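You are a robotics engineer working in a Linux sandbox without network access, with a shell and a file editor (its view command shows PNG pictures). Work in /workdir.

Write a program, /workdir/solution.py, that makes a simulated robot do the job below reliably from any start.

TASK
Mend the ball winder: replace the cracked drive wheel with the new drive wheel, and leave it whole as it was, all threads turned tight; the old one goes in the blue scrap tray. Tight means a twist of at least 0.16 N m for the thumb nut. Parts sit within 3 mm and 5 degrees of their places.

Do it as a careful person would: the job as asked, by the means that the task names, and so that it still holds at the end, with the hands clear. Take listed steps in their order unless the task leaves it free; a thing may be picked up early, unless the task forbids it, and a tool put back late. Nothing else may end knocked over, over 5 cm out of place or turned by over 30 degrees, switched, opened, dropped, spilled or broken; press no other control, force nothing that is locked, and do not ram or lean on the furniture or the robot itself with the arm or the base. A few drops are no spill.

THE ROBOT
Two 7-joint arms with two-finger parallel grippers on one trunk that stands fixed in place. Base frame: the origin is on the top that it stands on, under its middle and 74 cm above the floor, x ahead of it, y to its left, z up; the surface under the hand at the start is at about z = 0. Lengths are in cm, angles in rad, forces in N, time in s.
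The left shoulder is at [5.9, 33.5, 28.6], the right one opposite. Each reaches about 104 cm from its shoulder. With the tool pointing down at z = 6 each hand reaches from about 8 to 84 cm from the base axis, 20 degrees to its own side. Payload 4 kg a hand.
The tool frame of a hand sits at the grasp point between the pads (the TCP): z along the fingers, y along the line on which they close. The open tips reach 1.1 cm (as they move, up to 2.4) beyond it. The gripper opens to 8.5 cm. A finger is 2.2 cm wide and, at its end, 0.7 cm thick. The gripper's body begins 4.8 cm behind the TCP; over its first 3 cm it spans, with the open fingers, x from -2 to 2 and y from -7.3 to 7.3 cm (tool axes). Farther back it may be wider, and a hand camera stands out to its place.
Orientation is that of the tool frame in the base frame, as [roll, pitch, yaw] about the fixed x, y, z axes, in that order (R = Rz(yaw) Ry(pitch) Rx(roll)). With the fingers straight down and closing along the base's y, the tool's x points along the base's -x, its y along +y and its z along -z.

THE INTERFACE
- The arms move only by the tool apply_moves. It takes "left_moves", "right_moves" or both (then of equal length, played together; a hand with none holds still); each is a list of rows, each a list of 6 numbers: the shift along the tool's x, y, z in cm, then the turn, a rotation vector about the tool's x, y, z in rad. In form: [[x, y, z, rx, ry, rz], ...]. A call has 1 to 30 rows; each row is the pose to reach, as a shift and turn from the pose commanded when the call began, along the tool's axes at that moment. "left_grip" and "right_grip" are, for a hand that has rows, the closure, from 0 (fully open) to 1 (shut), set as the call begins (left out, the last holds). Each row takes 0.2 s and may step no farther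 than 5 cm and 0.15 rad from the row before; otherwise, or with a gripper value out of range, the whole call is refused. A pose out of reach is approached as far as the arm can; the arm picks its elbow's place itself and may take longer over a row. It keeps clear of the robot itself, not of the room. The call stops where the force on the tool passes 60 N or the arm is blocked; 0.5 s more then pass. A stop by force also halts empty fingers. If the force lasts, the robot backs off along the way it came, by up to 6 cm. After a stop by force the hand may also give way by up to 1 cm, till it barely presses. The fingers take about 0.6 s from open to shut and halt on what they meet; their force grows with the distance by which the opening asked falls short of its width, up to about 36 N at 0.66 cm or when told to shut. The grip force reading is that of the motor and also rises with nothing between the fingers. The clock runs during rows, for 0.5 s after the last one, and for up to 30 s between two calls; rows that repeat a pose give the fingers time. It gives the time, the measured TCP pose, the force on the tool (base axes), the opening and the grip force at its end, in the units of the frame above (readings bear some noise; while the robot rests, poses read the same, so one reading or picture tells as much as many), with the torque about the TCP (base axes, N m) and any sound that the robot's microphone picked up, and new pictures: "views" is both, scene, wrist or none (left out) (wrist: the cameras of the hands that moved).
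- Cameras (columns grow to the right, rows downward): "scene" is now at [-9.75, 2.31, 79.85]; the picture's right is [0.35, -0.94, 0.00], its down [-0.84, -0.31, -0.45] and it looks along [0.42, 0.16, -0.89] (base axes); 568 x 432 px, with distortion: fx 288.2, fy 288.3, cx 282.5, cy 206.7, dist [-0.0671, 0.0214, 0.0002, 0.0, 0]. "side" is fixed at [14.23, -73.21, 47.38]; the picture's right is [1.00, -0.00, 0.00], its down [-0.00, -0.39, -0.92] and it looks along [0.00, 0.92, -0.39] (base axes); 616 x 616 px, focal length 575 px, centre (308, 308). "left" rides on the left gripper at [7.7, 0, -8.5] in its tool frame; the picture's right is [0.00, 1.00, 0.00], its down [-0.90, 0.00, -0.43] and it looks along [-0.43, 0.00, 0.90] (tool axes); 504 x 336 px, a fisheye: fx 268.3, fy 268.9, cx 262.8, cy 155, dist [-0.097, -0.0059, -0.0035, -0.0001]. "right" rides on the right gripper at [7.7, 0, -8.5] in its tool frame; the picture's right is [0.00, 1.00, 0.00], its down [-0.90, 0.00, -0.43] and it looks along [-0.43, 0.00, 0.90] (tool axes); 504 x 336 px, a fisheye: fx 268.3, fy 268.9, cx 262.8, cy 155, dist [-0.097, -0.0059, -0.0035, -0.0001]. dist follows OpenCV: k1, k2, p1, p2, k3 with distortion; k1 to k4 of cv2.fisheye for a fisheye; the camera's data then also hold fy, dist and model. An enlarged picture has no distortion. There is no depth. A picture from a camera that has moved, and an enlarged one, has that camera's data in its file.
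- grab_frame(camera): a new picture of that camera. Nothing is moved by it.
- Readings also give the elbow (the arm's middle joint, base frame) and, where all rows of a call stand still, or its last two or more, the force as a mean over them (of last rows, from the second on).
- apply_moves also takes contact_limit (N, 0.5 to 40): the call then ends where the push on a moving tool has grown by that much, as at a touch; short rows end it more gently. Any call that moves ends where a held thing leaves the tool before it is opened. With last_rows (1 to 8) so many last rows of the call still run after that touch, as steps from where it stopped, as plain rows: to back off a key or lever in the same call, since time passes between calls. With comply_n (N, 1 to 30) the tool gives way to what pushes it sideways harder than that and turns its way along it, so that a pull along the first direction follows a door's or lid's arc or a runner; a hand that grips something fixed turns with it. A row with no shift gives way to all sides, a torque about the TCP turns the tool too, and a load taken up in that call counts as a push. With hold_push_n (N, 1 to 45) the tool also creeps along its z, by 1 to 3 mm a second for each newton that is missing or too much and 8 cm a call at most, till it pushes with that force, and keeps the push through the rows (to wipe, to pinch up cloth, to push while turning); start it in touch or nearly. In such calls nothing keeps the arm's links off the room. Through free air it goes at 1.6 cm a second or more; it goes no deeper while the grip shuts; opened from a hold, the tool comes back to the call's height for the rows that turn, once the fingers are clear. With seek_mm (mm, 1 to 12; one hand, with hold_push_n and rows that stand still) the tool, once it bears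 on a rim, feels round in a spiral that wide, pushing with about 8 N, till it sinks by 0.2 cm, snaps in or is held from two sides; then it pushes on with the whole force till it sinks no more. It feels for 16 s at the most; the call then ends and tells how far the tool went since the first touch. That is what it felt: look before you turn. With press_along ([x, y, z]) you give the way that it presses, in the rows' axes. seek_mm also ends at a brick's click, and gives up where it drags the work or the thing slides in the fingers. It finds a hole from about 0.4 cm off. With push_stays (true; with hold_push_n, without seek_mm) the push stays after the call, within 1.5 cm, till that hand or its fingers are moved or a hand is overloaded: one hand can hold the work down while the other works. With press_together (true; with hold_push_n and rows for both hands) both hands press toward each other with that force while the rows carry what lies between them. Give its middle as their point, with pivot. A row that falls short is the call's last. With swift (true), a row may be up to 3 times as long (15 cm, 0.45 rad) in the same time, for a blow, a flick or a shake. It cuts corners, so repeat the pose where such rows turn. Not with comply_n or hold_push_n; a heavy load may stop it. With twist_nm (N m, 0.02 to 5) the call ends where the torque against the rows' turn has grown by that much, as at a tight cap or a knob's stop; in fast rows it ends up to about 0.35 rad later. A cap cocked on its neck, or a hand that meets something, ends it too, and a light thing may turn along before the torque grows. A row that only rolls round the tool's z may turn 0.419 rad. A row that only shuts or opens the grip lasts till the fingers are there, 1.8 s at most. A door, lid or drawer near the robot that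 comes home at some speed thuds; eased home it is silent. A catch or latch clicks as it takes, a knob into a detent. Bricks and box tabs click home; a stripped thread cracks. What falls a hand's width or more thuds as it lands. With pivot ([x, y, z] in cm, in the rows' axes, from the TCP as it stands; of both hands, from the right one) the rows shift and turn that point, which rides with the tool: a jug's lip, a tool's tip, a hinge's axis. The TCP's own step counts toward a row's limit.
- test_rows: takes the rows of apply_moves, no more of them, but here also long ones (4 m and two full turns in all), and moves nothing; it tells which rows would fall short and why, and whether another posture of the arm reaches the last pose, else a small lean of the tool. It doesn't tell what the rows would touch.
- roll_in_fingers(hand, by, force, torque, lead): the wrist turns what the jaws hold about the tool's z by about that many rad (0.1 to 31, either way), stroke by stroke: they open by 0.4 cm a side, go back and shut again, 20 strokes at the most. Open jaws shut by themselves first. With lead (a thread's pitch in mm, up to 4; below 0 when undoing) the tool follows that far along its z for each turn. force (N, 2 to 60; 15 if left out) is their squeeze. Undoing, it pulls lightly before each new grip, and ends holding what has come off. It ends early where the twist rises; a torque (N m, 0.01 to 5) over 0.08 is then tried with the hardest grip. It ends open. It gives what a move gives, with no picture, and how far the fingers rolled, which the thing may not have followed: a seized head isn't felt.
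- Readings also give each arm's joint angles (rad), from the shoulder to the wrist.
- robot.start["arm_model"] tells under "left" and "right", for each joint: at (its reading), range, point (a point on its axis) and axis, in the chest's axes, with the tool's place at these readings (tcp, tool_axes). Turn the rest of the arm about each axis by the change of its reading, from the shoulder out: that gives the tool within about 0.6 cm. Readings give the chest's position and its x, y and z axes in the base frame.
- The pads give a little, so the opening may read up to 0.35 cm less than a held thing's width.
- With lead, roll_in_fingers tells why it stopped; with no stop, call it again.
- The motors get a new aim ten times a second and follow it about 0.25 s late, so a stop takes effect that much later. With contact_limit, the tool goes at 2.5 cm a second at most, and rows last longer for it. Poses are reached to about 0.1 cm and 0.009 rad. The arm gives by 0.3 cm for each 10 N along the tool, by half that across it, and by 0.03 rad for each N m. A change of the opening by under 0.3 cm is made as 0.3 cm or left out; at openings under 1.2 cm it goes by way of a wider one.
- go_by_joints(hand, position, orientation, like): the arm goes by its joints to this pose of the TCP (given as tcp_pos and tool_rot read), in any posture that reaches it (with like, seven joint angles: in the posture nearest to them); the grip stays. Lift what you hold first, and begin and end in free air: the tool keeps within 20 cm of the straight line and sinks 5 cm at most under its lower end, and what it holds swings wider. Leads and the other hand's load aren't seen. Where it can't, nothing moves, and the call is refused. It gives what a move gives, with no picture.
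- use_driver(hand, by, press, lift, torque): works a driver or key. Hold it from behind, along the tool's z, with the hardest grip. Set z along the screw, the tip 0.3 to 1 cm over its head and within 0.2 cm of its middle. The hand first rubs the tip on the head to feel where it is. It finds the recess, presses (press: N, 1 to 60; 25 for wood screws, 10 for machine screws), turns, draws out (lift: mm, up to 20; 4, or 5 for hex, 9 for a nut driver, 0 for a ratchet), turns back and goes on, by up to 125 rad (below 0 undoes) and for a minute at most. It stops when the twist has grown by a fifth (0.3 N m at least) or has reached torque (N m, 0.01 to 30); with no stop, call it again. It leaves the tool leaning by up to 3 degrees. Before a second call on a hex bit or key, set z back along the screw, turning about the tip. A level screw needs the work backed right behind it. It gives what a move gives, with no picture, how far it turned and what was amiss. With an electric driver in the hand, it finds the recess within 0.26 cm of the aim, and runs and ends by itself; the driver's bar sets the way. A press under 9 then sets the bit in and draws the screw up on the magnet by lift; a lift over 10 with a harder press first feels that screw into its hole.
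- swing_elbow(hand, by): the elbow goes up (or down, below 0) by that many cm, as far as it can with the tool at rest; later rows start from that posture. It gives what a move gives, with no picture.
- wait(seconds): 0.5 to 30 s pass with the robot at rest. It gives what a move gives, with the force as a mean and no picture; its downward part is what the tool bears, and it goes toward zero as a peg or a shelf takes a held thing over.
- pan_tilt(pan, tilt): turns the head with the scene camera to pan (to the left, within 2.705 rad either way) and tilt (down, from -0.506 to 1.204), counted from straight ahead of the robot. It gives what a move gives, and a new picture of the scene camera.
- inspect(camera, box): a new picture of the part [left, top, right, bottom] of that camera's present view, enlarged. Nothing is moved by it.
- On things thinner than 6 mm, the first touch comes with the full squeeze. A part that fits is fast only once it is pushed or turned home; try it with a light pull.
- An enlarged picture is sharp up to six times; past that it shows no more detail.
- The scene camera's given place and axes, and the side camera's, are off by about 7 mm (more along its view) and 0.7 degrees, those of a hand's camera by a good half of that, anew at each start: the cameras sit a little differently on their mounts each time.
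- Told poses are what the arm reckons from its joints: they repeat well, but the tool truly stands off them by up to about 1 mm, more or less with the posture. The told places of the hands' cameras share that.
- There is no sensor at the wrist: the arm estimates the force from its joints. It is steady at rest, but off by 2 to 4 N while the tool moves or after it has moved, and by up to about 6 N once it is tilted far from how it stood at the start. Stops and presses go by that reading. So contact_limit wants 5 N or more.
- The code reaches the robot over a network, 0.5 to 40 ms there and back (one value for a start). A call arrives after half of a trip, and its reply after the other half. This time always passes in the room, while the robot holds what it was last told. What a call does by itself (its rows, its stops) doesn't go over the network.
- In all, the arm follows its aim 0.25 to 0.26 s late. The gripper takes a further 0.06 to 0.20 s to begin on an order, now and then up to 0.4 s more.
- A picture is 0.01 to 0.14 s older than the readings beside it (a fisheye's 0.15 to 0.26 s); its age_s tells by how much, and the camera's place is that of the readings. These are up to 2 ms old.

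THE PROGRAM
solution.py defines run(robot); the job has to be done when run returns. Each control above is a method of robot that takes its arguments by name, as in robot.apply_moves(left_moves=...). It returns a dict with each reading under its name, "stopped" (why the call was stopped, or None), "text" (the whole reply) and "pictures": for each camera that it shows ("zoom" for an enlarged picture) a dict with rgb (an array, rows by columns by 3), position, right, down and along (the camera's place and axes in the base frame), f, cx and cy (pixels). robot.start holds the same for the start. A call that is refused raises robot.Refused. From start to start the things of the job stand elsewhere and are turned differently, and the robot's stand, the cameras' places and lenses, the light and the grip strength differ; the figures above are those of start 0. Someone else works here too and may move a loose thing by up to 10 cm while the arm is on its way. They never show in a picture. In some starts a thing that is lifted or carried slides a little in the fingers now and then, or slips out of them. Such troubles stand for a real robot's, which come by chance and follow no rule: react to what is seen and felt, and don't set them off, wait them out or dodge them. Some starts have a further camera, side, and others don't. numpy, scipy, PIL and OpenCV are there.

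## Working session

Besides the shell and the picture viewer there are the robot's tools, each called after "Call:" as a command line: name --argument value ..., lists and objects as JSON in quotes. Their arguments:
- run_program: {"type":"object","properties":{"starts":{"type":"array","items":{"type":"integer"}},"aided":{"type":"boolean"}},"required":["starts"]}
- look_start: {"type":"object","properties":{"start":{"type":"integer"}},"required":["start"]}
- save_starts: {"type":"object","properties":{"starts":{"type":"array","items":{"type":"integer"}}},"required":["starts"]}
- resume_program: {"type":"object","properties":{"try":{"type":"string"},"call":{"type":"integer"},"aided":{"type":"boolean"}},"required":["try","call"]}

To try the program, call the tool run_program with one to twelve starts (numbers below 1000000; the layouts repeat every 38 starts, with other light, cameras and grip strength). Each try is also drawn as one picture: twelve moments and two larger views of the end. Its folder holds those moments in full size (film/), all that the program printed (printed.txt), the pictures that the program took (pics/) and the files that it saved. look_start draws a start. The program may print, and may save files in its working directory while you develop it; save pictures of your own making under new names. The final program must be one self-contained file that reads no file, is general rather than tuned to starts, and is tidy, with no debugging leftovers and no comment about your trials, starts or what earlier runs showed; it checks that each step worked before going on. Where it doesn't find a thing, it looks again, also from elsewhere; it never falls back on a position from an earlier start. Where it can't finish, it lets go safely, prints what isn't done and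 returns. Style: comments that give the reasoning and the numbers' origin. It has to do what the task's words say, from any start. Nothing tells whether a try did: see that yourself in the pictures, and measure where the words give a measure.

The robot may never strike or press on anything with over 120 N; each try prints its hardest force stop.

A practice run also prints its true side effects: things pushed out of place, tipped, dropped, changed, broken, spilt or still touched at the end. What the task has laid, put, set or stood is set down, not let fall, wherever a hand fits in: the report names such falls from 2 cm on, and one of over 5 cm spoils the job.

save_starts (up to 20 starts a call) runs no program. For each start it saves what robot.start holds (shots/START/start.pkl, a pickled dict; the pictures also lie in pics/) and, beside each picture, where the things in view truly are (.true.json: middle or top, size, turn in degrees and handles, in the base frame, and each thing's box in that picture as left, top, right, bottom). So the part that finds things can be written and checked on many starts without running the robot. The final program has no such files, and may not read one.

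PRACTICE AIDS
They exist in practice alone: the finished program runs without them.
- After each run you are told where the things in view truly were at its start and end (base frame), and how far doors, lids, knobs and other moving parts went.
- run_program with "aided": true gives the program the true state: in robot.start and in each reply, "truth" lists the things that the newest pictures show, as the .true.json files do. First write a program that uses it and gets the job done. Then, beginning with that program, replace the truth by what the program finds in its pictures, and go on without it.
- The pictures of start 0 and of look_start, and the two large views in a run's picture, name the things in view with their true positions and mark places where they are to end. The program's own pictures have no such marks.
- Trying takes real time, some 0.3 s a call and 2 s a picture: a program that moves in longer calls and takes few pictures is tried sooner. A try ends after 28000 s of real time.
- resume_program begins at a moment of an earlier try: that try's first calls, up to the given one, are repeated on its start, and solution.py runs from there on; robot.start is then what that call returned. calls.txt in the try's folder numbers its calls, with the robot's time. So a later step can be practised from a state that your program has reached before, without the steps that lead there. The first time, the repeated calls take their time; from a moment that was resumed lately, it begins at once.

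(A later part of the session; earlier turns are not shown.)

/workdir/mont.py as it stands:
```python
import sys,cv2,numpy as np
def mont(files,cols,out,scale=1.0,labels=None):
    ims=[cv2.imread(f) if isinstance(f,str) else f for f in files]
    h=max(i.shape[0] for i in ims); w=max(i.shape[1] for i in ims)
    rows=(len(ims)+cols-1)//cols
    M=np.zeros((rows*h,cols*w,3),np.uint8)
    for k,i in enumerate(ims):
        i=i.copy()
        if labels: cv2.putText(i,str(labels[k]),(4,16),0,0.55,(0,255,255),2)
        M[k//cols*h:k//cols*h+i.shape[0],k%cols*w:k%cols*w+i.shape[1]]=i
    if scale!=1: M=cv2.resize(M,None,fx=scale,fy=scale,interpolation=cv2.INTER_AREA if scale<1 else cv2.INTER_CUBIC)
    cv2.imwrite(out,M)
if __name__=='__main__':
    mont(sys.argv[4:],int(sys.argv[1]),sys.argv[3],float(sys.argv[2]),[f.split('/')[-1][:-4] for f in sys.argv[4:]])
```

View /workdir/v/m1.png

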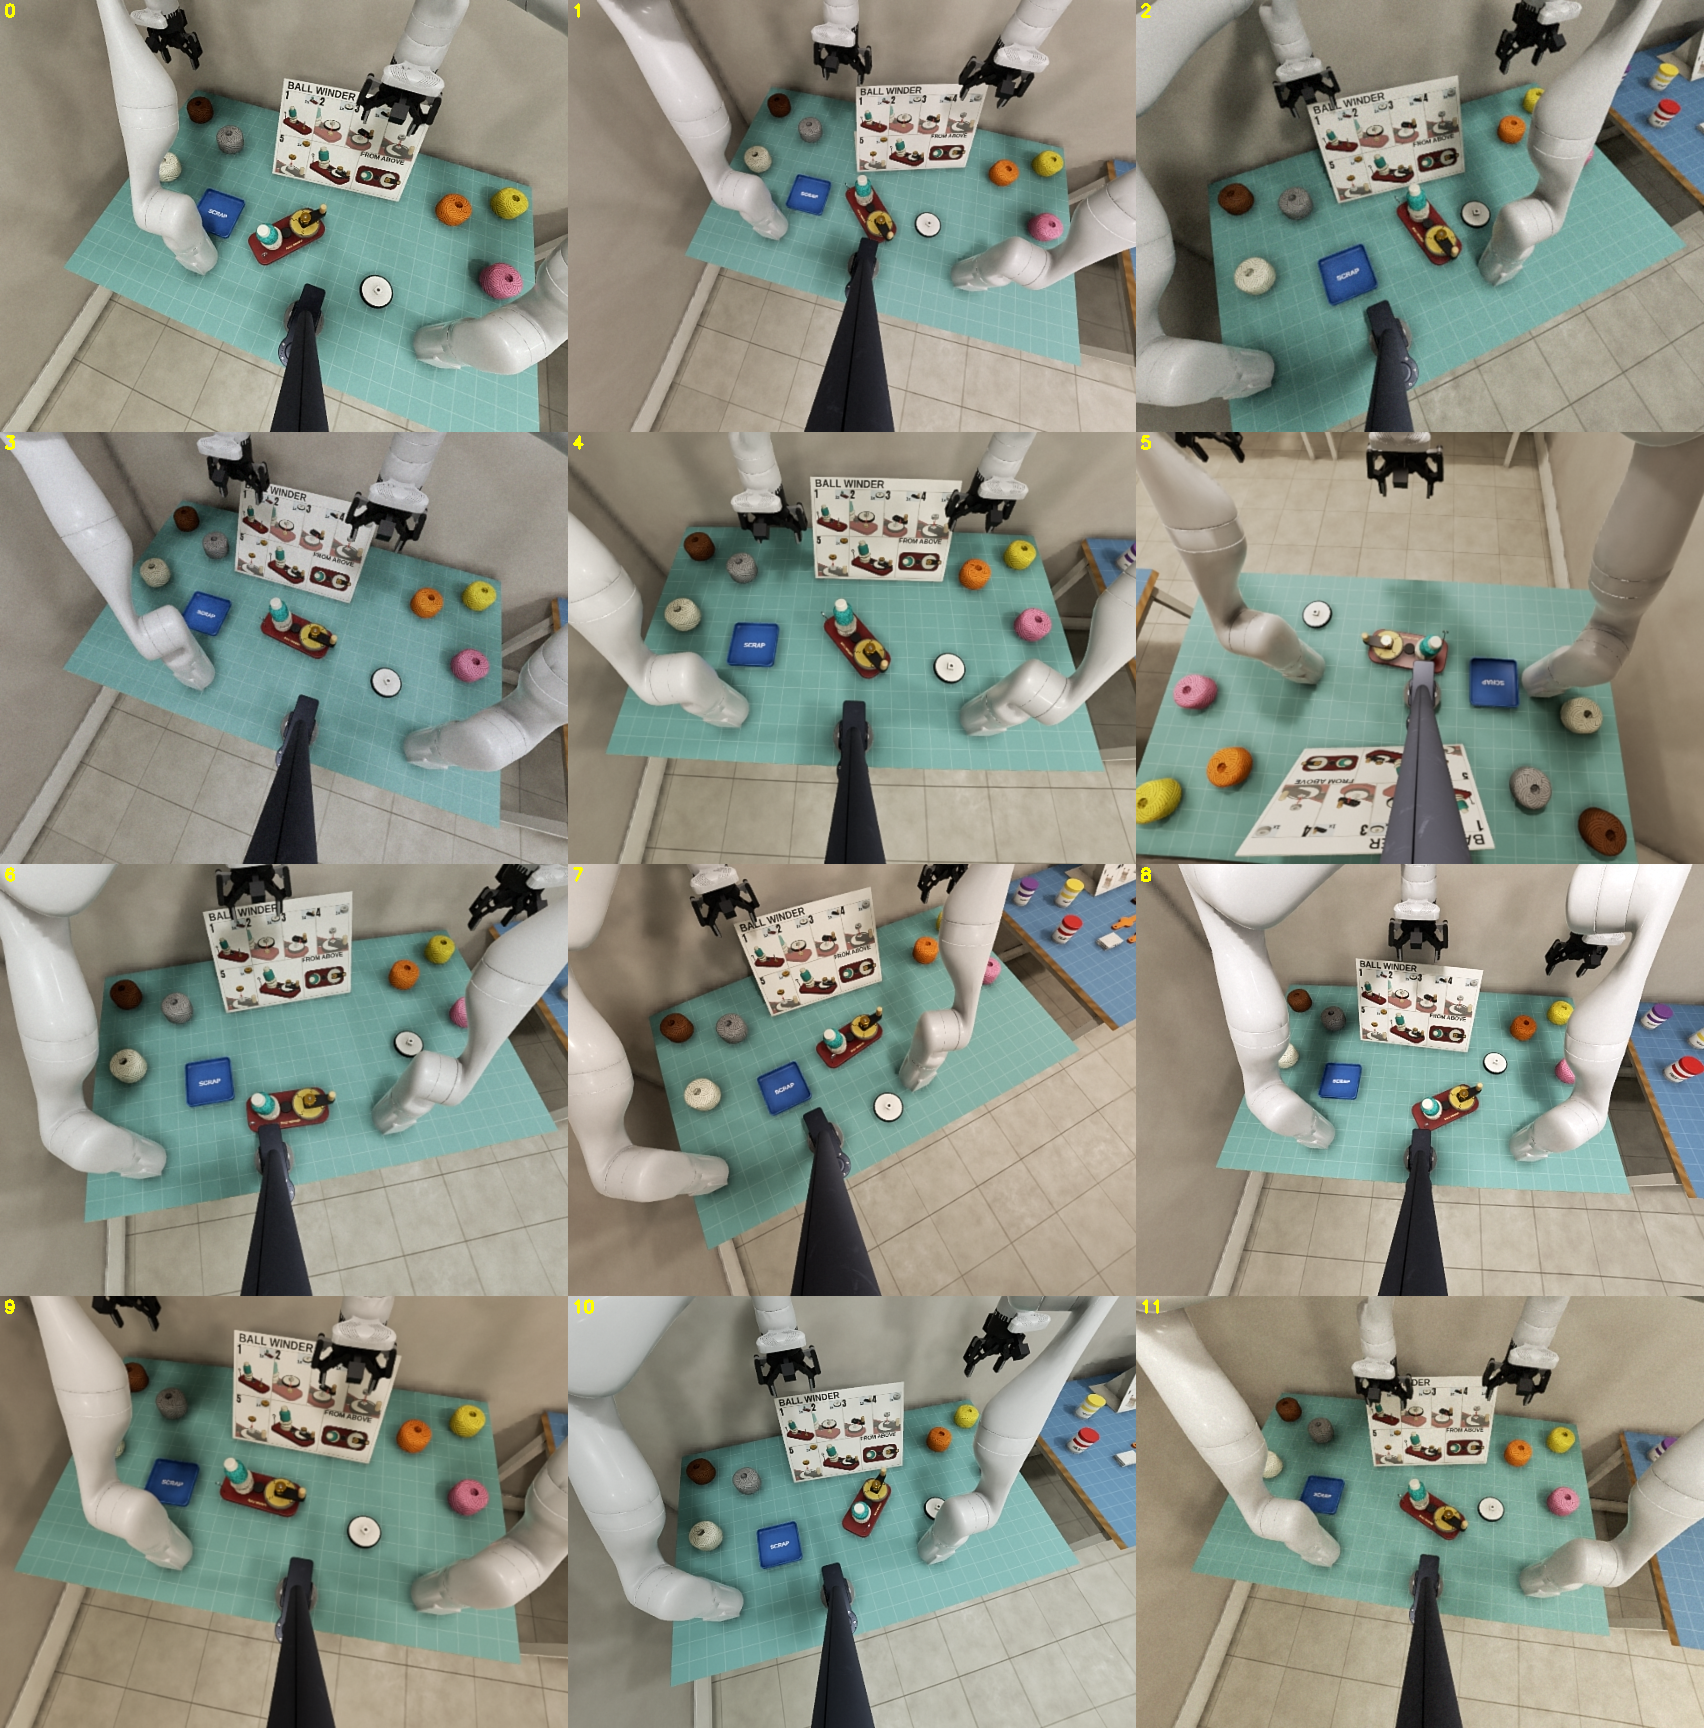

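```bash
cd /workdir; cat > lib0.py <<'E'
import numpy as np, cv2
from scipy.spatial.transform import Rotation as Rot
def rpy(r): return Rot.from_euler('xyz',r).as_matrix()
def down(yaw):
    """tool pointing down, tool x at heading yaw"""
    c,s=np.cos(yaw),np.sin(yaw)
    return np.array([[c,s,0],[s,-c,0],[0,0,-1.]])
class A:
    def __init__(s,robot): s.r=robot; s.last=robot.start
    def pose(s,h): return np.array(s.last[h+'_tcp_pos']),rpy(s.last[h+'_tool_rot'])
    def go(s,h,p,R=None,step=3.,rs=0.14,grip=None,**kw):
        while True:
            p0,R0=s.pose(h)
            if R is None: R=R0
            d=R0.T@(np.array(p,float)-p0); w=Rot.from_matrix(R0.T@R).as_rotvec()
            n=int(max(1,np.ceil(np.linalg.norm(d)/step),np.ceil(np.linalg.norm(w)/rs)))
            rows=[list(np.r_[d,w]*(i+1)/n) for i in range(min(n,30))]
            a={h+'_moves':rows}
            if grip is not None: a[h+'_grip']=grip
            s.last=s.r.apply_moves(**a,**kw)
            if n<=30 or s.last['stopped']: return s.last
def proj(c,P):
    P=np.atleast_2d(P)-c['position']
    x,y,z=P@c['right'],P@c['down'],P@c['along']
    m=c.get('model')
    if m=='fisheye':
        r=np.hypot(x,y)+1e-12; t=np.arctan2(r,z); k=c['dist']
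        td=t*(1+k[0]*t**2+k[1]*t**4+k[2]*t**6+k[3]*t**8); a,b=x/r*td,y/r*td
    else:
        a,b=x/z,y/z
        if m=='radial':
            k=c['dist']; r2=a*a+b*b; g=1+k[0]*r2+k[1]*r2**2+k[4]*r2**3
            a,b=a*g+2*k[2]*a*b+k[3]*(r2+2*a*a),b*g+k[2]*(r2+2*b*b)+2*k[3]*a*b
    return np.c_[c['f']*a+c['cx'],c.get('fy',c['f'])*b+c['cy']]
def zoom(robot,cam,c,P,half):
    u,v=proj(c,P)[0]
    return robot.inspect(camera=cam,box=[int(u-half),int(v-half),int(u+half),int(v+half)])
E
cat lib0.py > solution.py; cat >> solution.py <<'E'
def run(robot):
    a=A(robot)
    T={t['name']:t for t in robot.start['truth']}
    sc=robot.start['pictures']['scene']; sd=robot.start['pictures']['side']
    r=zoom(robot,'side',sd,[25.4,8.5,5],50); print(r['text']); print({k:v for k,v in r['pictures']['zoom'].items() if k!='rgb'}, r['pictures']['zoom']['rgb'].shape)
    zoom(robot,'side',sd,[18,15,6],55)
    zoom(robot,'side',sd,[14.3,-16.3,1.4],50)
    ax=np.array(T['thumb nut']['centre'])
    r=a.go('right',[25,-15,37],down(np.pi))
    robot.inspect(camera='scene',box=[265,70,435,205])
    r=a.go('right',[25.4,8.5,17],down(np.pi),views='both'); print(r['text'])
    r=zoom(robot,'right',r['pictures']['right'],[25.4,8.5,6],80); print({k:v for k,v in r['pictures']['zoom'].items() if k!='rgb'}, r['pictures']['zoom']['rgb'].shape)
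    r=a.go('right',[14.3,-16.3,17],down(np.pi))
    r=a.go('right',[14.3,-16.3,9],down(np.pi),views='both'); print(r['text'])
    r=zoom(robot,'right',r['pictures']['right'],[14.3,-16.3,2],90)
E
```

```text
(no output)
```

Call:
run_program --starts '[0]' --aided true

```text
start 0: the program ran to its end; ended at 9 s after 10 calls; force stops 0; side effects: none; picture: runs/003_start0/film.png
truly, at the start (base frame, cm): ball winder base middle [21.0, 12.3, 6.9], turned -40.0 degrees; drive wheel middle [14.3, -16.3, 1.4], turned 150.0 degrees; crank middle [27.4, 6.8, 6.6], turned -40.0 degrees; collar middle [25.4, 8.5, 6.1], turned -40.0 degrees; thumb nut middle [25.4, 8.5, 7.2], turned -40.0 degrees; cracked drive wheel middle [25.4, 8.5, 4.2], turned -40.0 degrees; blue scrap tray top [20.2, 35.0, 0.4], turned -90.0 degrees; wound wool ball middle [55.5, 60.0, 3.2], turned 10.0 degrees; wound wool ball middle [46.5, 43.0, 3.2], turned -40.0 degrees; wound wool ball middle [28.5, 58.0, 3.2], turned -90.0 degrees; leaflet middle [52.1, 5.0, 13.3], turned -84.0 degrees
truly, at the end (base frame, cm): ball winder base middle [21.0, 12.3, 6.9], turned -40.0 degrees; drive wheel middle [14.3, -16.3, 1.4], turned 150.0 degrees; crank middle [27.4, 6.8, 6.6], turned -40.0 degrees; collar middle [25.4, 8.5, 6.1], turned -40.0 degrees; thumb nut middle [25.4, 8.5, 7.2], turned -40.0 degrees; cracked drive wheel middle [25.4, 8.5, 4.2], turned -40.0 degrees; blue scrap tray top [20.2, 35.0, 0.4], turned -90.0 degrees; wound wool ball middle [55.5, 60.0, 3.2], turned 10.0 degrees; wound wool ball middle [46.5, 43.0, 3.2], turned -40.0 degrees; wound wool ball middle [28.5, 58.0, 3.2], turned -90.0 degrees; wound wool ball middle [28.5, -48.0, 3.2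], turned 60.0 degrees; wound wool ball middle [46.5, -33.0, 3.2], turned 110.0 degrees; leaflet middle [52.1, 5.0, 13.3], turned -84.0 degrees
6.16 times; it has an f, cx and cy of its own
{'position': array([ 14.23, -73.21,  47.38]), 'right': array([ 1.    , -0.0045,  0.    ]), 'down': array([-0.0017, -0.3904, -0.9206]), 'along': array([ 0.0041,  0.9206, -0.3904]), 'f': 3541.7, 'cx': -104.7, 'cy': 37.0, 'age_s': 0.092} (616, 616, 3)
time: 4.9
left_tcp_pos: [48.99, 55.54, 28.69]
left_tool_rot: [3.141, 0.001, -3.142]
left_force: [-0.2, -0.3, 0.2]
left_ft_torque: [0.16, 0.05, -0.08]
left_finger_gap: 8.51
left_finger_force: 0.1
left_joint angles: [-0.101, 0.476, 0.621, 1.374, -0.276, 1.379, -2.419]
left_elbow: [25.4, 35.7, 65.8]
right_tcp_pos: [25.3, 8.49, 16.95]
right_tool_rot: [-3.136, -0.002, 3.14]
right_force: [0.8, -0.4, 0.9]
right_ft_torque: [0.13, 0.16, -0.13]
right_finger_gap: 8.51
right_finger_force: 0.0
right_joint angles: [1.012, 0.504, -0.176, 1.672, 0.103, 0.979, 1.915]
right_elbow: [17.2, -16.11, 65.5]
right joints allow a turn about the tool's z of: [5.76, -2.094]
chest position: [0.01, 0.0, 28.58]
chest axes: [[1.0, 0.0, 0.0], [0.0, 1.0, 0.0], [0.0, 0.0, 1.0]]
head pan, tilt: [0.354, 1.101]
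{'position': array([17.54,  8.49, 25.41]), 'right': array([ 0.0026,  1.    , -0.0042]), 'down': array([ 9.043e-01, -5.000e-04,  4.269e-01]), 'along': array([ 0.4269, -0.0049, -0.9043]), 'f': 763.1, 'cx': 247.8, 'cy': 305.6, 'age_s': 0.206} (504, 504, 3)
time: 8.8
left_tcp_pos: [48.99, 55.53, 28.69]
left_tool_rot: [3.141, 0.001, -3.142]
left_force: [-0.1, -0.2, 0.3]
left_ft_torque: [0.15, 0.06, -0.07]
left_finger_gap: 8.51
left_finger_force: 0.0
left_joint angles: [-0.101, 0.476, 0.621, 1.374, -0.276, 1.379, -2.419]
left_elbow: [25.4, 35.61, 65.79]
right_tcp_pos: [14.32, -16.29, 12.33]
right_tool_rot: [3.14, -0.005, 3.14]
right_force: [0.9, -0.5, 0.8]
right_ft_torque: [0.05, 0.2, 0.07]
right_finger_gap: 8.51
right_finger_force: 0.0
right_joint angles: [0.504, 0.11, -0.63, 2.532, 0.12, 0.525, 1.904]
right_elbow: [10.0, -31.51, 70.42]
right hand out of reach, approached as far as the arm can: row 2 (row 2: joint 4 at its end (1 is at the shoulder); short by 0.7 cm and 0.0 rad)
right joints allow a turn about the tool's z of: [4.887, -2.967]
chest position: [0.01, 0.0, 28.58]
chest axes: [[1.0, 0.0, 0.0], [0.0, 1.0, 0.0], [0.0, 0.0, 1.0]]
head pan, tilt: [0.354, 1.101]
```

```bash
cd /workdir; ls runs/003_start0 runs/003_start0/pics; cat runs/003_start0/calls.txt | cut -c1-200; python3 mont.py 3 1 v/m.png runs/003_start0/pics/*zoom*.png
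```

```text
runs/003_start0:
calls.txt
film
film.png
pics
printed.txt
solution.py

runs/003_start0/pics:
000_left.json
000_left.png
000_right.json
000_right.png
000_scene.json
000_scene.png
000_side.json
000_side.png
001_zoom.json
001_zoom.png
002_zoom.json
002_zoom.png
003_zoom.json
003_zoom.png
005_zoom.json
005_zoom.png
006_right.json
006_right.png
006_scene.json
006_scene.png
007_zoom.json
007_zoom.png
009_right.json
009_right.png
009_scene.json
009_scene.png
010_zoom.json
010_zoom.png
1 0.1 s inspect
2 0.1 s inspect
3 0.1 s inspect
4 2.0 s apply_moves
5 2.0 s inspect
6 4.9 s apply_moves
7 4.9 s inspect
8 7.4 s apply_moves
9 8.8 s apply_moves
10 8.9 s inspect
```

View /workdir/v/m.png

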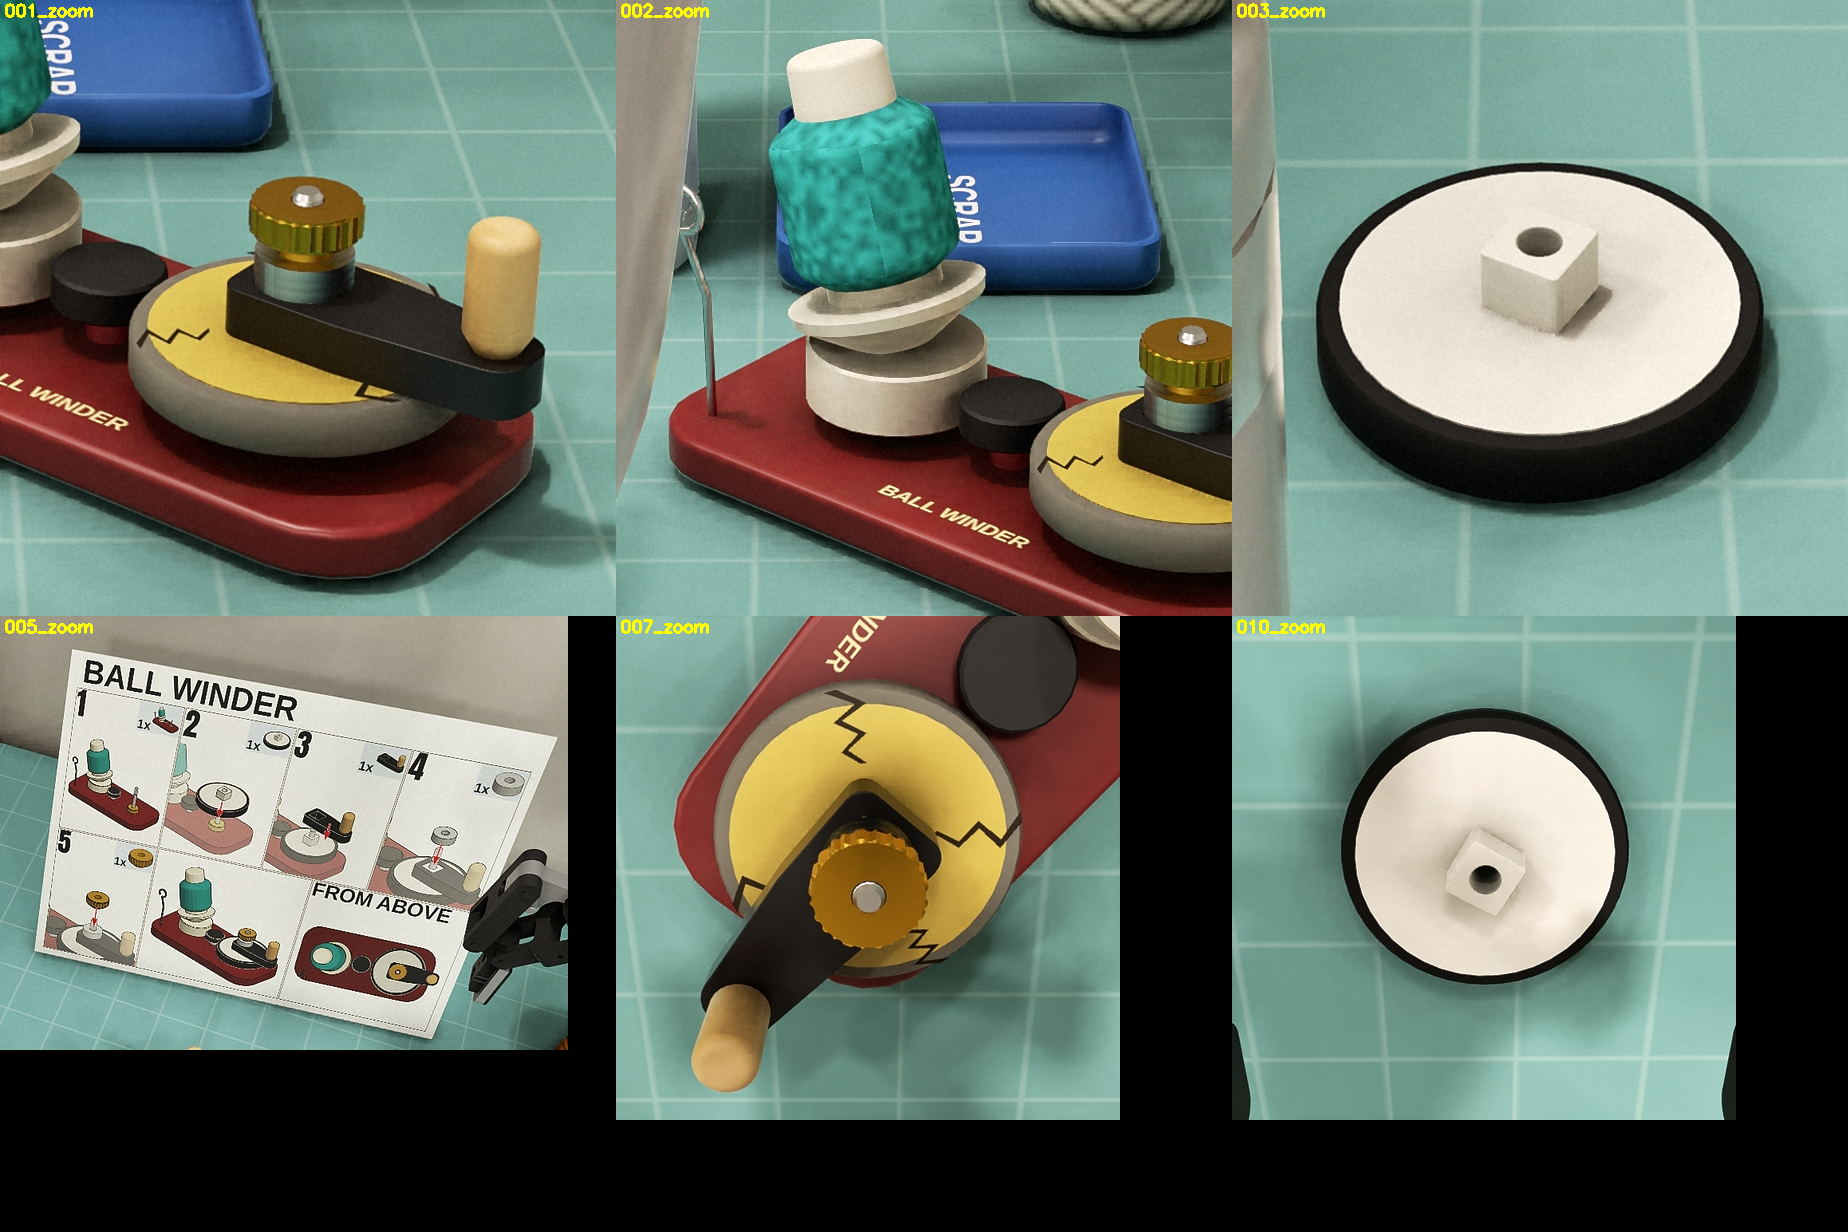

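```bash
cd /workdir; cat > lib1.py <<'E'
SH={'left':np.array([6,33.]),'right':np.array([6,-33.])}
def wrap(a): return (a+np.pi)%(2*np.pi)-np.pi
def head(R): return np.arctan2(R[1,0],R[0,0])
def brief(r,h='right',tag=''):
    extra=[l for l in r['text'].split('\n') if not l.startswith(('time','left_','right_','chest','head')) and 'joints allow' not in l]
    print(tag,'t',r['time'],'p',r[h+'_tcp_pos'],'rot',r[h+'_tool_rot'],'F',r[h+'_force'],'T',r[h+'_ft_torque'],'gap',r[h+'_finger_gap'],r[h+'_finger_force'],'q',r[h+'_joint angles'],'stop',r['stopped'],extra)
def turn_to(a,h,p,yaw):
    p0,R0=a.pose(h); az=lambda p: np.arctan2(*(np.array(p[:2])-SH[h])[::-1])
    f0=wrap(head(R0)-az(p0)); f1=wrap(yaw-az(p))
    d=f1-f0+wrap(az(p)-az(p0)); n=int(abs(d)/2.5)+1
    for i in range(1,n+1): r=a.go(h,p0+(np.array(p)-p0)*i/n,down(head(R0)+d*i/n))
    return r
def grip(a,h,gap,n=1):
    a.last=a.r.apply_moves(**{h+'_moves':[[0]*6]*n,h+'_grip':float(np.clip(1-gap/8.5,0,1))}); return a.last
def snap(a,h,P,half=70):
    c=a.r.grab_frame(camera=h)['pictures'][h]
    return zoom(a.r,h,c,P,half)
def truth(r,*names):
    for t in r.get('truth',[]):
        if t['name'] in names: print('   true',t['name'],t['centre'],t['yaw'],t['tilt'])
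E
cat lib0.py lib1.py > solution.py; cat >> solution.py <<'E'
def run(robot):
    a=A(robot); h='right'
    yaw=np.radians(-40)
    a.go(h,[28,-8,30],down(np.pi))
    brief(turn_to(a,h,[30,-8,22],yaw))
    for g in (7,5,4,3,2,1): brief(grip(a,h,g),h,f'grip {g}')
    brief(grip(a,h,3))
    brief(a.go(h,[30,-8,4],down(yaw)))
    brief(a.go(h,[30,-8,1],down(yaw),step=0.15,contact_limit=6),h,'touch')
    brief(robot.wait(seconds=0.5))
    brief(a.go(h,[30,-8,15],down(yaw)))
    brief(grip(a,h,5))
    for i in range(4): brief(a.go(h,[25.4,8.5,13],down(yaw)),h,'servo')
    snap(a,h,[25.4,8.5,7.9])
    brief(a.go(h,[25.4,8.5,9.1],down(yaw)))
    brief(a.go(h,[25.4,8.5,9.1],down(yaw)))
    snap(a,h,[25.4,8.5,7.9])
    for i in range(4):
        r=robot.roll_in_fingers(hand=h,by=-12,lead=-1.25,force=25); a.last=r
        brief(r,h,'roll'); print([k for k in r])
        truth(snap(a,h,[25.4,8.5,7.9]),'thumb nut','ball winder base','crank','collar')
        if r[h+'_finger_force']>5: break
E
```

```text
(no output)
```

Call:
run_program --starts '[0]' --aided true

```text
start 0: the program ran to its end; ended at 244 s after 37 calls; force stops 0; side effects: ball winder nut is still touched; picture: runs/004_start0/film.png
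truly, at the start (base frame, cm): ball winder base middle [21.0, 12.3, 6.9], turned -40.0 degrees; drive wheel middle [14.3, -16.3, 1.4], turned 150.0 degrees; crank middle [27.4, 6.8, 6.6], turned -40.0 degrees; collar middle [25.4, 8.5, 6.1], turned -40.0 degrees; thumb nut middle [25.4, 8.5, 7.2], turned -40.0 degrees; cracked drive wheel middle [25.4, 8.5, 4.2], turned -40.0 degrees; blue scrap tray top [20.2, 35.0, 0.4], turned -90.0 degrees; wound wool ball middle [55.5, 60.0, 3.2], turned 10.0 degrees; wound wool ball middle [46.5, 43.0, 3.2], turned -40.0 degrees; wound wool ball middle [28.5, 58.0, 3.2], turned -90.0 degrees; leaflet middle [52.1, 5.0, 13.3], turned -84.0 degrees
truly, at the end (base frame, cm): ball winder base middle [21.0, 12.2, 6.9], turned -40.0 degrees; drive wheel middle [14.3, -16.3, 1.4], turned 150.0 degrees; crank middle [27.4, 6.8, 6.6], turned -40.0 degrees; collar middle [25.4, 8.5, 6.1], turned -40.0 degrees; thumb nut middle [25.4, 8.5, 8.5], turned 93.0 degrees; cracked drive wheel middle [25.4, 8.5, 4.2], turned -40.0 degrees; blue scrap tray top [20.2, 35.0, 0.4], turned -90.0 degrees; leaflet middle [52.1, 5.0, 13.3], turned -84.0 degrees; wound wool ball middle [55.5, 60.0, 3.2], turned 10.0 degrees; wound wool ball middle [46.5, 43.0, 3.2], turned -40.0 degrees; scrap tray middle [20.2, 35.0, 1.0], turned -90.0 degrees; wound wool ball middle [28.5, 58.0, 3.2], turned -90.0 degrees
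.49 0.1 q [0.536, 0.902, -1.056, 1.728, 0.895, 1.087, 2.543] stop None ['fingers rolled: -12.008', 'strokes: 5']
['stopped', 'text', 'time', 'left_tcp_pos', 'left_tool_rot', 'left_force', 'left_mean force', 'left_ft_torque', 'left_finger_gap', 'left_finger_force', 'left_joint angles', 'left_elbow', 'right_tcp_pos', 'right_tool_rot', 'right_force', 'right_mean force', 'right_ft_torque', 'right_finger_gap', 'right_finger_force', 'right_joint angles', 'right_elbow', 'chest position', 'chest axes', 'head pan, tilt', 'fingers rolled', 'strokes', 'truth', 'pictures']
   true ball winder base [21.0, 12.3, 6.9] -40.0 0
   true crank [27.4, 6.8, 6.6] -40.0 0
   true collar [25.4, 8.5, 6.1] -40.0 0
   true thumb nut [25.4, 8.5, 7.7] -105.0 0
roll t 224.1 p [25.39, 8.68, 9.76] rot [-3.128, 0.007, -2.405] F [0.7, -0.3, 1.2] T [0.02, 0.25, -0.05] gap 4.49 0.2 q [0.586, 0.824, -0.929, 1.74, 0.794, 1.0, 2.053] stop None ['fingers rolled: -12.008', 'strokes: 5']
['stopped', 'text', 'time', 'left_tcp_pos', 'left_tool_rot', 'left_force', 'left_mean force', 'left_ft_torque', 'left_finger_gap', 'left_finger_force', 'left_joint angles', 'left_elbow', 'right_tcp_pos', 'right_tool_rot', 'right_force', 'right_mean force', 'right_ft_torque', 'right_finger_gap', 'right_finger_force', 'right_joint angles', 'right_elbow', 'chest position', 'chest axes', 'head pan, tilt', 'fingers rolled', 'strokes', 'truth', 'pictures']
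   true ball winder base [21.0, 12.3, 6.9] -40.0 0
   true crank [27.4, 6.8, 6.6] -40.0 0
   true collar [25.4, 8.5, 6.1] -40.0 0
   true thumb nut [25.4, 8.5, 8.0] -137.0 0
roll t 244.0 p [25.31, 8.57, 10.34] rot [-3.124, -0.002, -1.529] F [0.2, -0.1, -0.6] T [-0.04, 0.05, -0.07] gap 2.99 36.1 q [0.506, 0.915, -1.122, 1.74, 0.937, 1.122, 2.812] stop it has come off its thread and is still held ['fingers rolled: -4.014', 'strokes: 2', 'stopped: it has come off its thread and is still held']
['stopped', 'text', 'time', 'left_tcp_pos', 'left_tool_rot', 'left_force', 'left_ft_torque', 'left_finger_gap', 'left_finger_force', 'left_joint angles', 'left_elbow', 'right_tcp_pos', 'right_tool_rot', 'right_force', 'right_ft_torque', 'right_finger_gap', 'right_finger_force', 'right_joint angles', 'right_elbow', 'chest position', 'chest axes', 'head pan, tilt', 'fingers rolled', 'strokes', 'truth', 'pictures']
   true ball winder base [21.0, 12.2, 6.9] -40.0 0
   true crank [27.4, 6.8, 6.6] -40.0 0
   true collar [25.4, 8.5, 6.1] -40.0 0
   true thumb nut [25.4, 8.5, 8.5] 93.0 2
```

```bash
cd /workdir; grep -v "^\['stopped" runs/004_start0/printed.txt | cut -c1-330; python3 mont.py 3 1 v/m.png runs/004_start0/pics/*zoom*.png
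```

```text
 t 8.2 p [29.95, -8.01, 22.02] rot [-3.14, -0.002, -0.701] F [-1.0, -0.2, 0.4] T [-0.01, -0.17, -0.01] gap 8.51 0.0 q [1.059, 0.192, 0.302, 1.955, -0.065, 1.004, -1.428] stop None []
grip 7 t 9.1 p [29.98, -8.0, 22.12] rot [-3.14, -0.002, -0.691] F [-1.7, -0.5, -0.9] T [-0.03, -0.24, -0.02] gap 7.04 0.0 q [1.058, 0.19, 0.3, 1.953, -0.065, 1.005, -1.421] stop None []
grip 5 t 10.0 p [29.97, -8.01, 22.12] rot [-3.14, -0.002, -0.691] F [-1.6, -0.6, -0.9] T [0.0, -0.21, -0.01] gap 5.04 0.0 q [1.058, 0.19, 0.3, 1.953, -0.065, 1.005, -1.421] stop None []
grip 4 t 10.9 p [29.98, -8.01, 22.11] rot [-3.14, -0.002, -0.691] F [-1.6, -0.6, -0.9] T [-0.01, -0.23, -0.03] gap 4.05 0.1 q [1.058, 0.19, 0.3, 1.953, -0.065, 1.005, -1.421] stop None []
grip 3 t 11.8 p [29.98, -8.01, 22.11] rot [-3.14, -0.002, -0.691] F [-1.5, -0.7, -0.9] T [0.01, -0.22, -0.02] gap 3.04 0.0 q [1.058, 0.19, 0.3, 1.953, -0.065, 1.005, -1.421] stop None []
grip 2 t 12.9 p [29.98, -8.01, 22.11] rot [-3.14, -0.002, -0.693] F [-1.6, -0.6, -0.9] T [0.0, -0.24, -0.03] gap 2.05 0.1 q [1.058, 0.19, 0.3, 1.953, -0.065, 1.005, -1.421] stop None []
grip 1 t 13.9 p [29.98, -8.01, 22.1] rot [-3.14, -0.002, -0.693] F [-1.5, -0.6, -0.9] T [0.01, -0.21, -0.03] gap 1.03 0.0 q [1.058, 0.19, 0.3, 1.953, -0.065, 1.005, -1.421] stop None []
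 t 15.0 p [29.98, -8.0, 22.1] rot [-3.14, -0.002, -0.693] F [-1.6, -0.6, -1.0] T [0.0, -0.23, -0.03] gap 3.04 0.1 q [1.058, 0.19, 0.3, 1.953, -0.065, 1.005, -1.421] stop None []
 t 16.9 p [29.99, -8.0, 3.93] rot [-3.136, 0.0, -0.702] F [0.8, 1.1, 0.7] T [-0.17, 0.16, 0.04] gap 3.04 0.0 q [0.93, 0.571, 0.173, 2.192, -0.248, 0.393, -1.255] stop None []
touch t 20.1 p [30.08, -7.96, 2.38] rot [-3.136, 0.0, -0.7] F [0.8, 0.4, 1.2] T [-0.15, 0.2, -0.07] gap 3.04 0.0 q [0.913, 0.613, 0.152, 2.197, -0.262, 0.342, -1.241] stop stopped in row 13 (right hand): the force on the tool changed by as much as was asked; the commanded pose now lies on the row's line, as far along as the tool
 t 21.1 p [30.08, -7.95, 2.38] rot [-3.135, 0.0, -0.7] F [0.8, 0.5, 0.8] T [-0.13, 0.21, -0.07] gap 3.04 0.1 q [0.913, 0.613, 0.152, 2.197, -0.264, 0.342, -1.241] stop None []
 t 22.6 p [29.9, -7.95, 15.07] rot [3.14, -0.002, -0.7] F [-0.1, -0.7, -0.9] T [0.04, 0.01, -0.19] gap 3.04 0.1 q [1.037, 0.312, 0.29, 2.072, -0.124, 0.775, -1.372] stop None []
 t 23.7 p [29.9, -7.94, 15.04] rot [3.14, -0.002, -0.7] F [-0.2, -0.2, -0.3] T [-0.01, 0.01, -0.18] gap 5.04 0.2 q [1.037, 0.314, 0.288, 2.072, -0.122, 0.775, -1.372] stop None []
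servo t 25.6 p [25.43, 8.52, 12.94] rot [3.14, 0.002, -0.691] F [-1.4, -0.9, 1.6] T [0.06, -0.12, -0.17] gap 5.04 0.0 q [1.283, 0.555, 0.229, 1.737, -0.161, 0.871, -1.676] stop None []
servo t 26.3 p [25.4, 8.46, 13.07] rot [-3.141, 0.003, -0.7] F [0.9, 0.3, -0.6] T [-0.08, 0.14, -0.12] gap 5.04 0.1 q [1.285, 0.55, 0.23, 1.738, -0.162, 0.871, -1.682] stop None []
servo t 27.0 p [25.38, 8.5, 12.99] rot [3.137, -0.003, -0.7] F [0.7, -1.0, 0.2] T [0.13, 0.19, -0.13] gap 5.04 0.0 q [1.29, 0.557, 0.234, 1.733, -0.155, 0.876, -1.689] stop None []
servo t 27.7 p [25.39, 8.47, 12.98] rot [3.141, 0.004, -0.702] F [0.5, -0.3, 1.2] T [-0.02, 0.16, -0.19] gap 5.04 0.1 q [1.283, 0.553, 0.23, 1.74, -0.162, 0.867, -1.682] stop None []
 t 28.7 p [25.4, 8.48, 9.06] rot [-3.138, -0.003, -0.691] F [0.7, 0.6, 1.8] T [-0.19, 0.13, -0.11] gap 5.04 0.2 q [1.278, 0.618, 0.216, 1.78, -0.176, 0.759, -1.665] stop None []
 t 29.4 p [25.39, 8.49, 9.1] rot [-3.138, -0.002, -0.702] F [0.9, 0.6, 1.2] T [-0.19, 0.14, -0.06] gap 5.04 0.0 q [1.279, 0.616, 0.218, 1.782, -0.178, 0.759, -1.672] stop None []
roll t 95.9 p [25.36, 8.66, 9.38] rot [-3.14, 0.014, 1.871] F [0.0, 0.9, -0.2] T [-0.16, 0.08, -0.08] gap 4.49 0.0 q [0.85, 0.67, -0.443, 1.74, 0.379, 0.829, 0.398] stop None ['fingers rolled: -12.008', 'strokes: 6']
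   true ball winder base [21.0, 12.3, 6.9] -40.0 0
   true crank [27.4, 6.8, 6.6] -40.0 0
   true collar [25.4, 8.5, 6.1] -40.0 0
   true thumb nut [25.4, 8.5, 7.5] -73.0 0
roll t 156.0 p [25.35, 8.7, 9.54] rot [-3.129, -0.01, -1.838] F [-0.6, -0.2, 0.2] T [0.15, 0.0, -0.11] gap 4.49 0.1 q [0.536, 0.902, -1.056, 1.728, 0.895, 1.087, 2.543] stop None ['fingers rolled: -12.008', 'strokes: 5']
   true ball winder base [21.0, 12.3, 6.9] -40.0 0
   true crank [27.4, 6.8, 6.6] -40.0 0
   true collar [25.4, 8.5, 6.1] -40.0 0
   true thumb nut [25.4, 8.5, 7.7] -105.0 0
roll t 224.1 p [25.39, 8.68, 9.76] rot [-3.128, 0.007, -2.405] F [0.7, -0.3, 1.2] T [0.02, 0.25, -0.05] gap 4.49 0.2 q [0.586, 0.824, -0.929, 1.74, 0.794, 1.0, 2.053] stop None ['fingers rolled: -12.008', 'strokes: 5']
   true ball winder base [21.0, 12.3, 6.9] -40.0 0
   true crank [27.4, 6.8, 6.6] -40.0 0
   true collar [25.4, 8.5, 6.1] -40.0 0
   true thumb nut [25.4, 8.5, 8.0] -137.0 0
roll t 244.0 p [25.31, 8.57, 10.34] rot [-3.124, -0.002, -1.529] F [0.2, -0.1, -0.6] T [-0.04, 0.05, -0.07] gap 2.99 36.1 q [0.506, 0.915, -1.122, 1.74, 0.937, 1.122, 2.812] stop it has come off its thread and is still held ['fingers rolled: -4.014', 'strokes: 2', 'stopped: it has come off its thread and is still held']
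   true ball winder base [21.0, 12.2, 6.9] -40.0 0
   true crank [27.4, 6.8, 6.6] -40.0 0
   true collar [25.4, 8.5, 6.1] -40.0 0
   true thumb nut [25.4, 8.5, 8.5] 93.0 2
```

View /workdir/v/m.png

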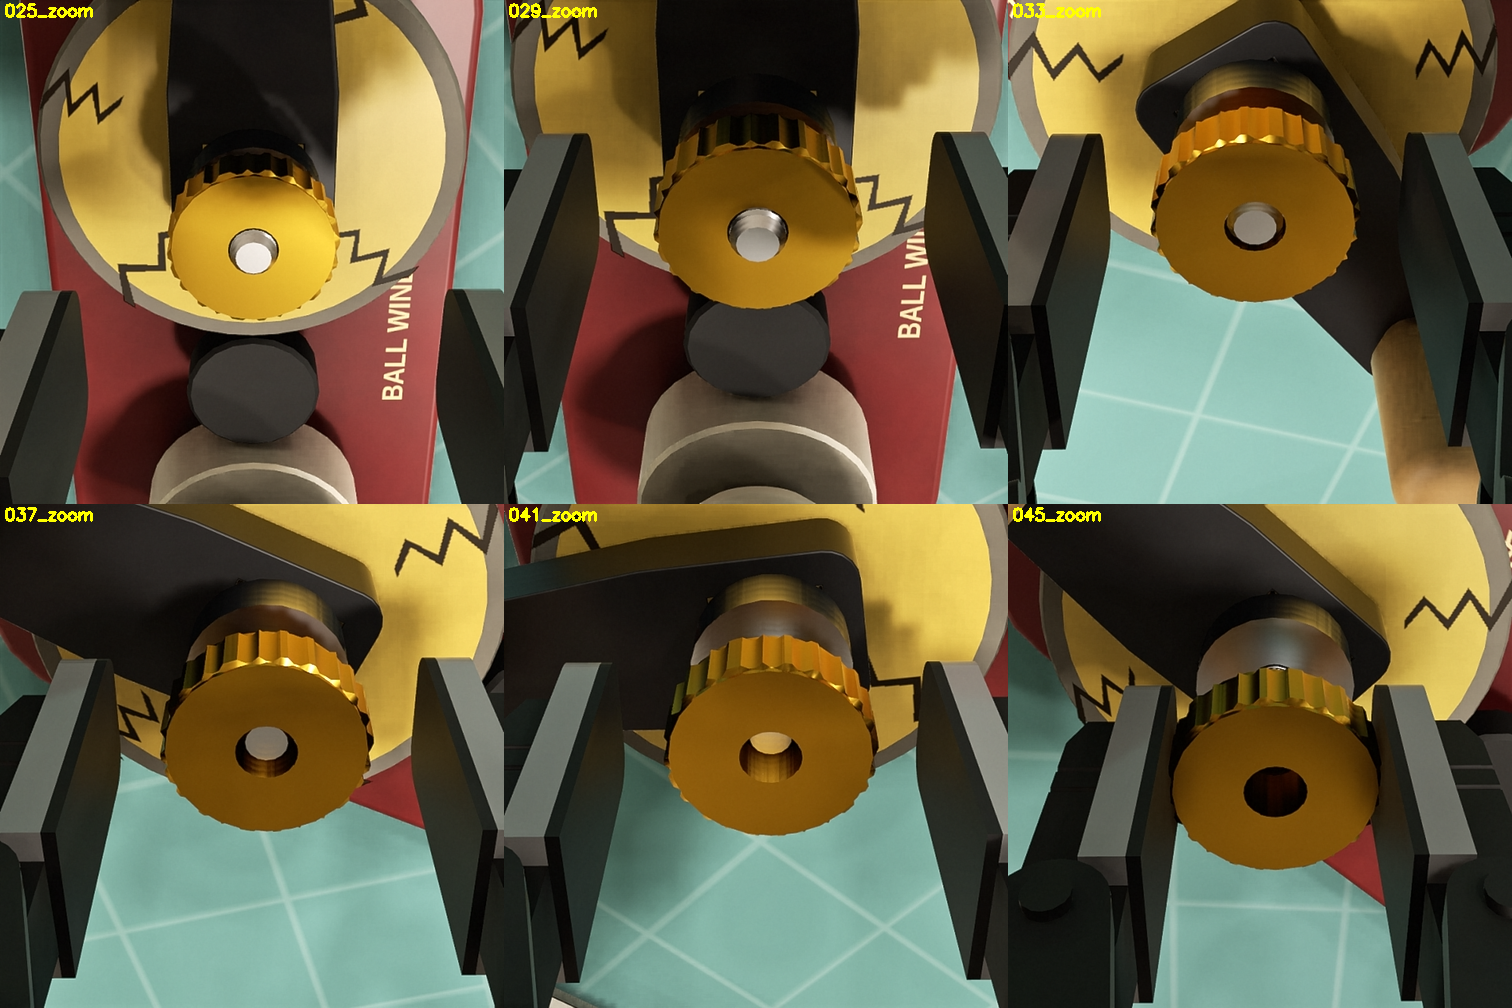

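```bash
cd /workdir; tail -5 runs/004_start0/calls.txt; cat lib0.py lib1.py > solution.py; cat >> solution.py <<'E'
ALL=('thumb nut','ball winder base','crank','collar','cracked drive wheel','drive wheel')
def run(robot):
    a=A(robot); h='right'
    yaw=np.radians(-40); X=[25.4,8.5]; R=down(yaw)
    def to(xy,z,n=1,R=R,**k):
        for i in range(n): r=a.go(h,[*xy,z],R,**k)
        return r
    def put(xy,z,name,gap=5,R=R):
        to(xy,z+0.6,R=R); brief(to(xy,z-0.5,R=R,step=0.1,contact_limit=5),h,'put '+name)
        grip(a,h,gap); to(xy,z+3,R=R); truth(snap(a,h,[*xy,1]),name); to(xy,13,R=R)
    p,R0=a.pose(h)
    a.go(h,[p[0],p[1],13],R0)
    to(X,13,2); truth(snap(a,h,[*X,10],60),*ALL)
    to([30,-8],13); put([30,-8],2.6,'thumb nut')
    to(X,13); to(X,8.15,2); snap(a,h,[*X,7],60); brief(grip(a,h,0),h,'collar'); brief(to(X,13,step=0.5),h,'lifted'); truth(snap(a,h,[*X,10],60),'collar')
    to([34,-14],13); put([34,-14],2.55,'collar')
    to(X,13); to(X,6.8,2); snap(a,h,[*X,5.6],90); brief(grip(a,h,0),h,'crank'); brief(to(X,13,step=0.5),h,'lifted'); truth(snap(a,h,[*X,10],90),'crank')
    to([28,-22],13); put([28,-22],2.6,'crank')
    grip(a,h,4); to(X,13); snap(a,h,[*X,5.6],70); to(X,6.8,2); snap(a,h,[*X,5.6],90); brief(grip(a,h,0),h,'wheel'); brief(to(X,13,step=0.5),h,'lifted'); truth(snap(a,h,[*X,10],110),'cracked drive wheel')
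    to(X,22); 
    sd=robot.start['pictures']['side']; zoom(robot,'side',sd,[*X,5],50)
    brief(turn_to(a,h,[20.2,35,22],0.3)); put([20.2,35],4.4,'cracked drive wheel',R=down(0.3))
    to([20.2,35],22,R=down(0.3)); turn_to(a,h,[*X,22],yaw); to(X,13); truth(snap(a,h,[*X,5],70),*ALL)
E
```

```text
33 224.1 s grab_frame
34 224.1 s inspect
35 244.0 s roll_in_fingers
36 244.1 s grab_frame
37 244.1 s inspect
```

Call:
resume_program --try "004_start0" --call 35 --aided true

```text
start 0: the program did not end by itself; ended at 27064 s after 20483 calls; force stops 0; side effects: ball winder nut is still touched; picture: runs/005_start0/film.png
truly, at the start (base frame, cm): ball winder base middle [21.0, 12.3, 6.9], turned -40.0 degrees; drive wheel middle [14.3, -16.3, 1.4], turned 150.0 degrees; crank middle [27.4, 6.8, 6.6], turned -40.0 degrees; collar middle [25.4, 8.5, 6.1], turned -40.0 degrees; thumb nut middle [25.4, 8.5, 7.2], turned -40.0 degrees; cracked drive wheel middle [25.4, 8.5, 4.2], turned -40.0 degrees; blue scrap tray top [20.2, 35.0, 0.4], turned -90.0 degrees; wound wool ball middle [55.5, 60.0, 3.2], turned 10.0 degrees; wound wool ball middle [46.5, 43.0, 3.2], turned -40.0 degrees; wound wool ball middle [28.5, 58.0, 3.2], turned -90.0 degrees; leaflet middle [52.1, 5.0, 13.3], turned -84.0 degrees
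truly, at the end (base frame, cm): ball winder base middle [21.0, 12.2, 6.9], turned -40.0 degrees; drive wheel middle [14.3, -16.3, 1.4], turned 150.0 degrees; crank middle [27.4, 6.8, 6.6], turned -40.0 degrees; collar middle [25.4, 8.5, 6.1], turned -40.0 degrees; thumb nut middle [27.2, -9.2, 1.5], turned 157.0 degrees; cracked drive wheel middle [25.4, 8.5, 4.2], turned -40.0 degrees; blue scrap tray top [20.2, 35.0, 0.4], turned -90.0 degrees; wound wool ball middle [55.5, 60.0, 3.2], turned 10.0 degrees; leaflet middle [52.1, 5.0, 13.3], turned -84.0 degrees; wound wool ball middle [46.5, 43.0, 3.2], turned -40.0 degrees; wound wool ball middle [46.5, -33.0, 3.2], turned 110.0 degrees; wound wool ball middle [28.5, 58.0, 3.2], turned -90.0 degrees; wound wool ball middle [28.5, -48.0, 3.2], turned 60.0 degrees; scrap tray middle [20.2, 35.0, 1.0], turned -90.0 degrees
   true ball winder base [21.0, 12.2, 6.9] -40.0 0
   true drive wheel [14.3, -16.3, 1.4] 150.0 0
   true crank [27.4, 6.8, 6.6] -40.0 0
   true collar [25.4, 8.5, 6.1] -40.0 0
   true thumb nut [25.3, 8.3, 11.2] 125.0 2
   true cracked drive wheel [25.4, 8.5, 4.2] -40.0 0
```

```bash
cd /workdir; sed -n '36,50p' runs/005_start0/calls.txt; tail -3 runs/005_start0/calls.txt; cat runs/005_start0/printed.txt | cut -c1-300 | head -20; du -sh runs/005_start0; ls runs/005_start0/pics | head -30
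```

```text
36 244.8 s apply_moves
37 246.7 s apply_moves
38 247.4 s apply_moves
39 247.5 s grab_frame
40 247.5 s inspect
41 248.2 s apply_moves
42 248.9 s apply_moves
43 254.2 s apply_moves
44 258.5 s apply_moves
45 262.1 s apply_moves
46 265.2 s apply_moves
47 267.9 s apply_moves
48 270.4 s apply_moves
49 272.7 s apply_moves
50 274.8 s apply_moves
20516 27061.3 s apply_moves
20517 27062.6 s apply_moves
20518 27063.9 s apply_moves
   true ball winder base [21.0, 12.2, 6.9] -40.0 0
   true drive wheel [14.3, -16.3, 1.4] 150.0 0
   true crank [27.4, 6.8, 6.6] -40.0 0
   true collar [25.4, 8.5, 6.1] -40.0 0
   true thumb nut [25.3, 8.3, 11.2] 125.0 2
   true cracked drive wheel [25.4, 8.5, 4.2] -40.0 0
5.0M	runs/005_start0
048_right.json
048_right.png
049_zoom.json
049_zoom.png
```

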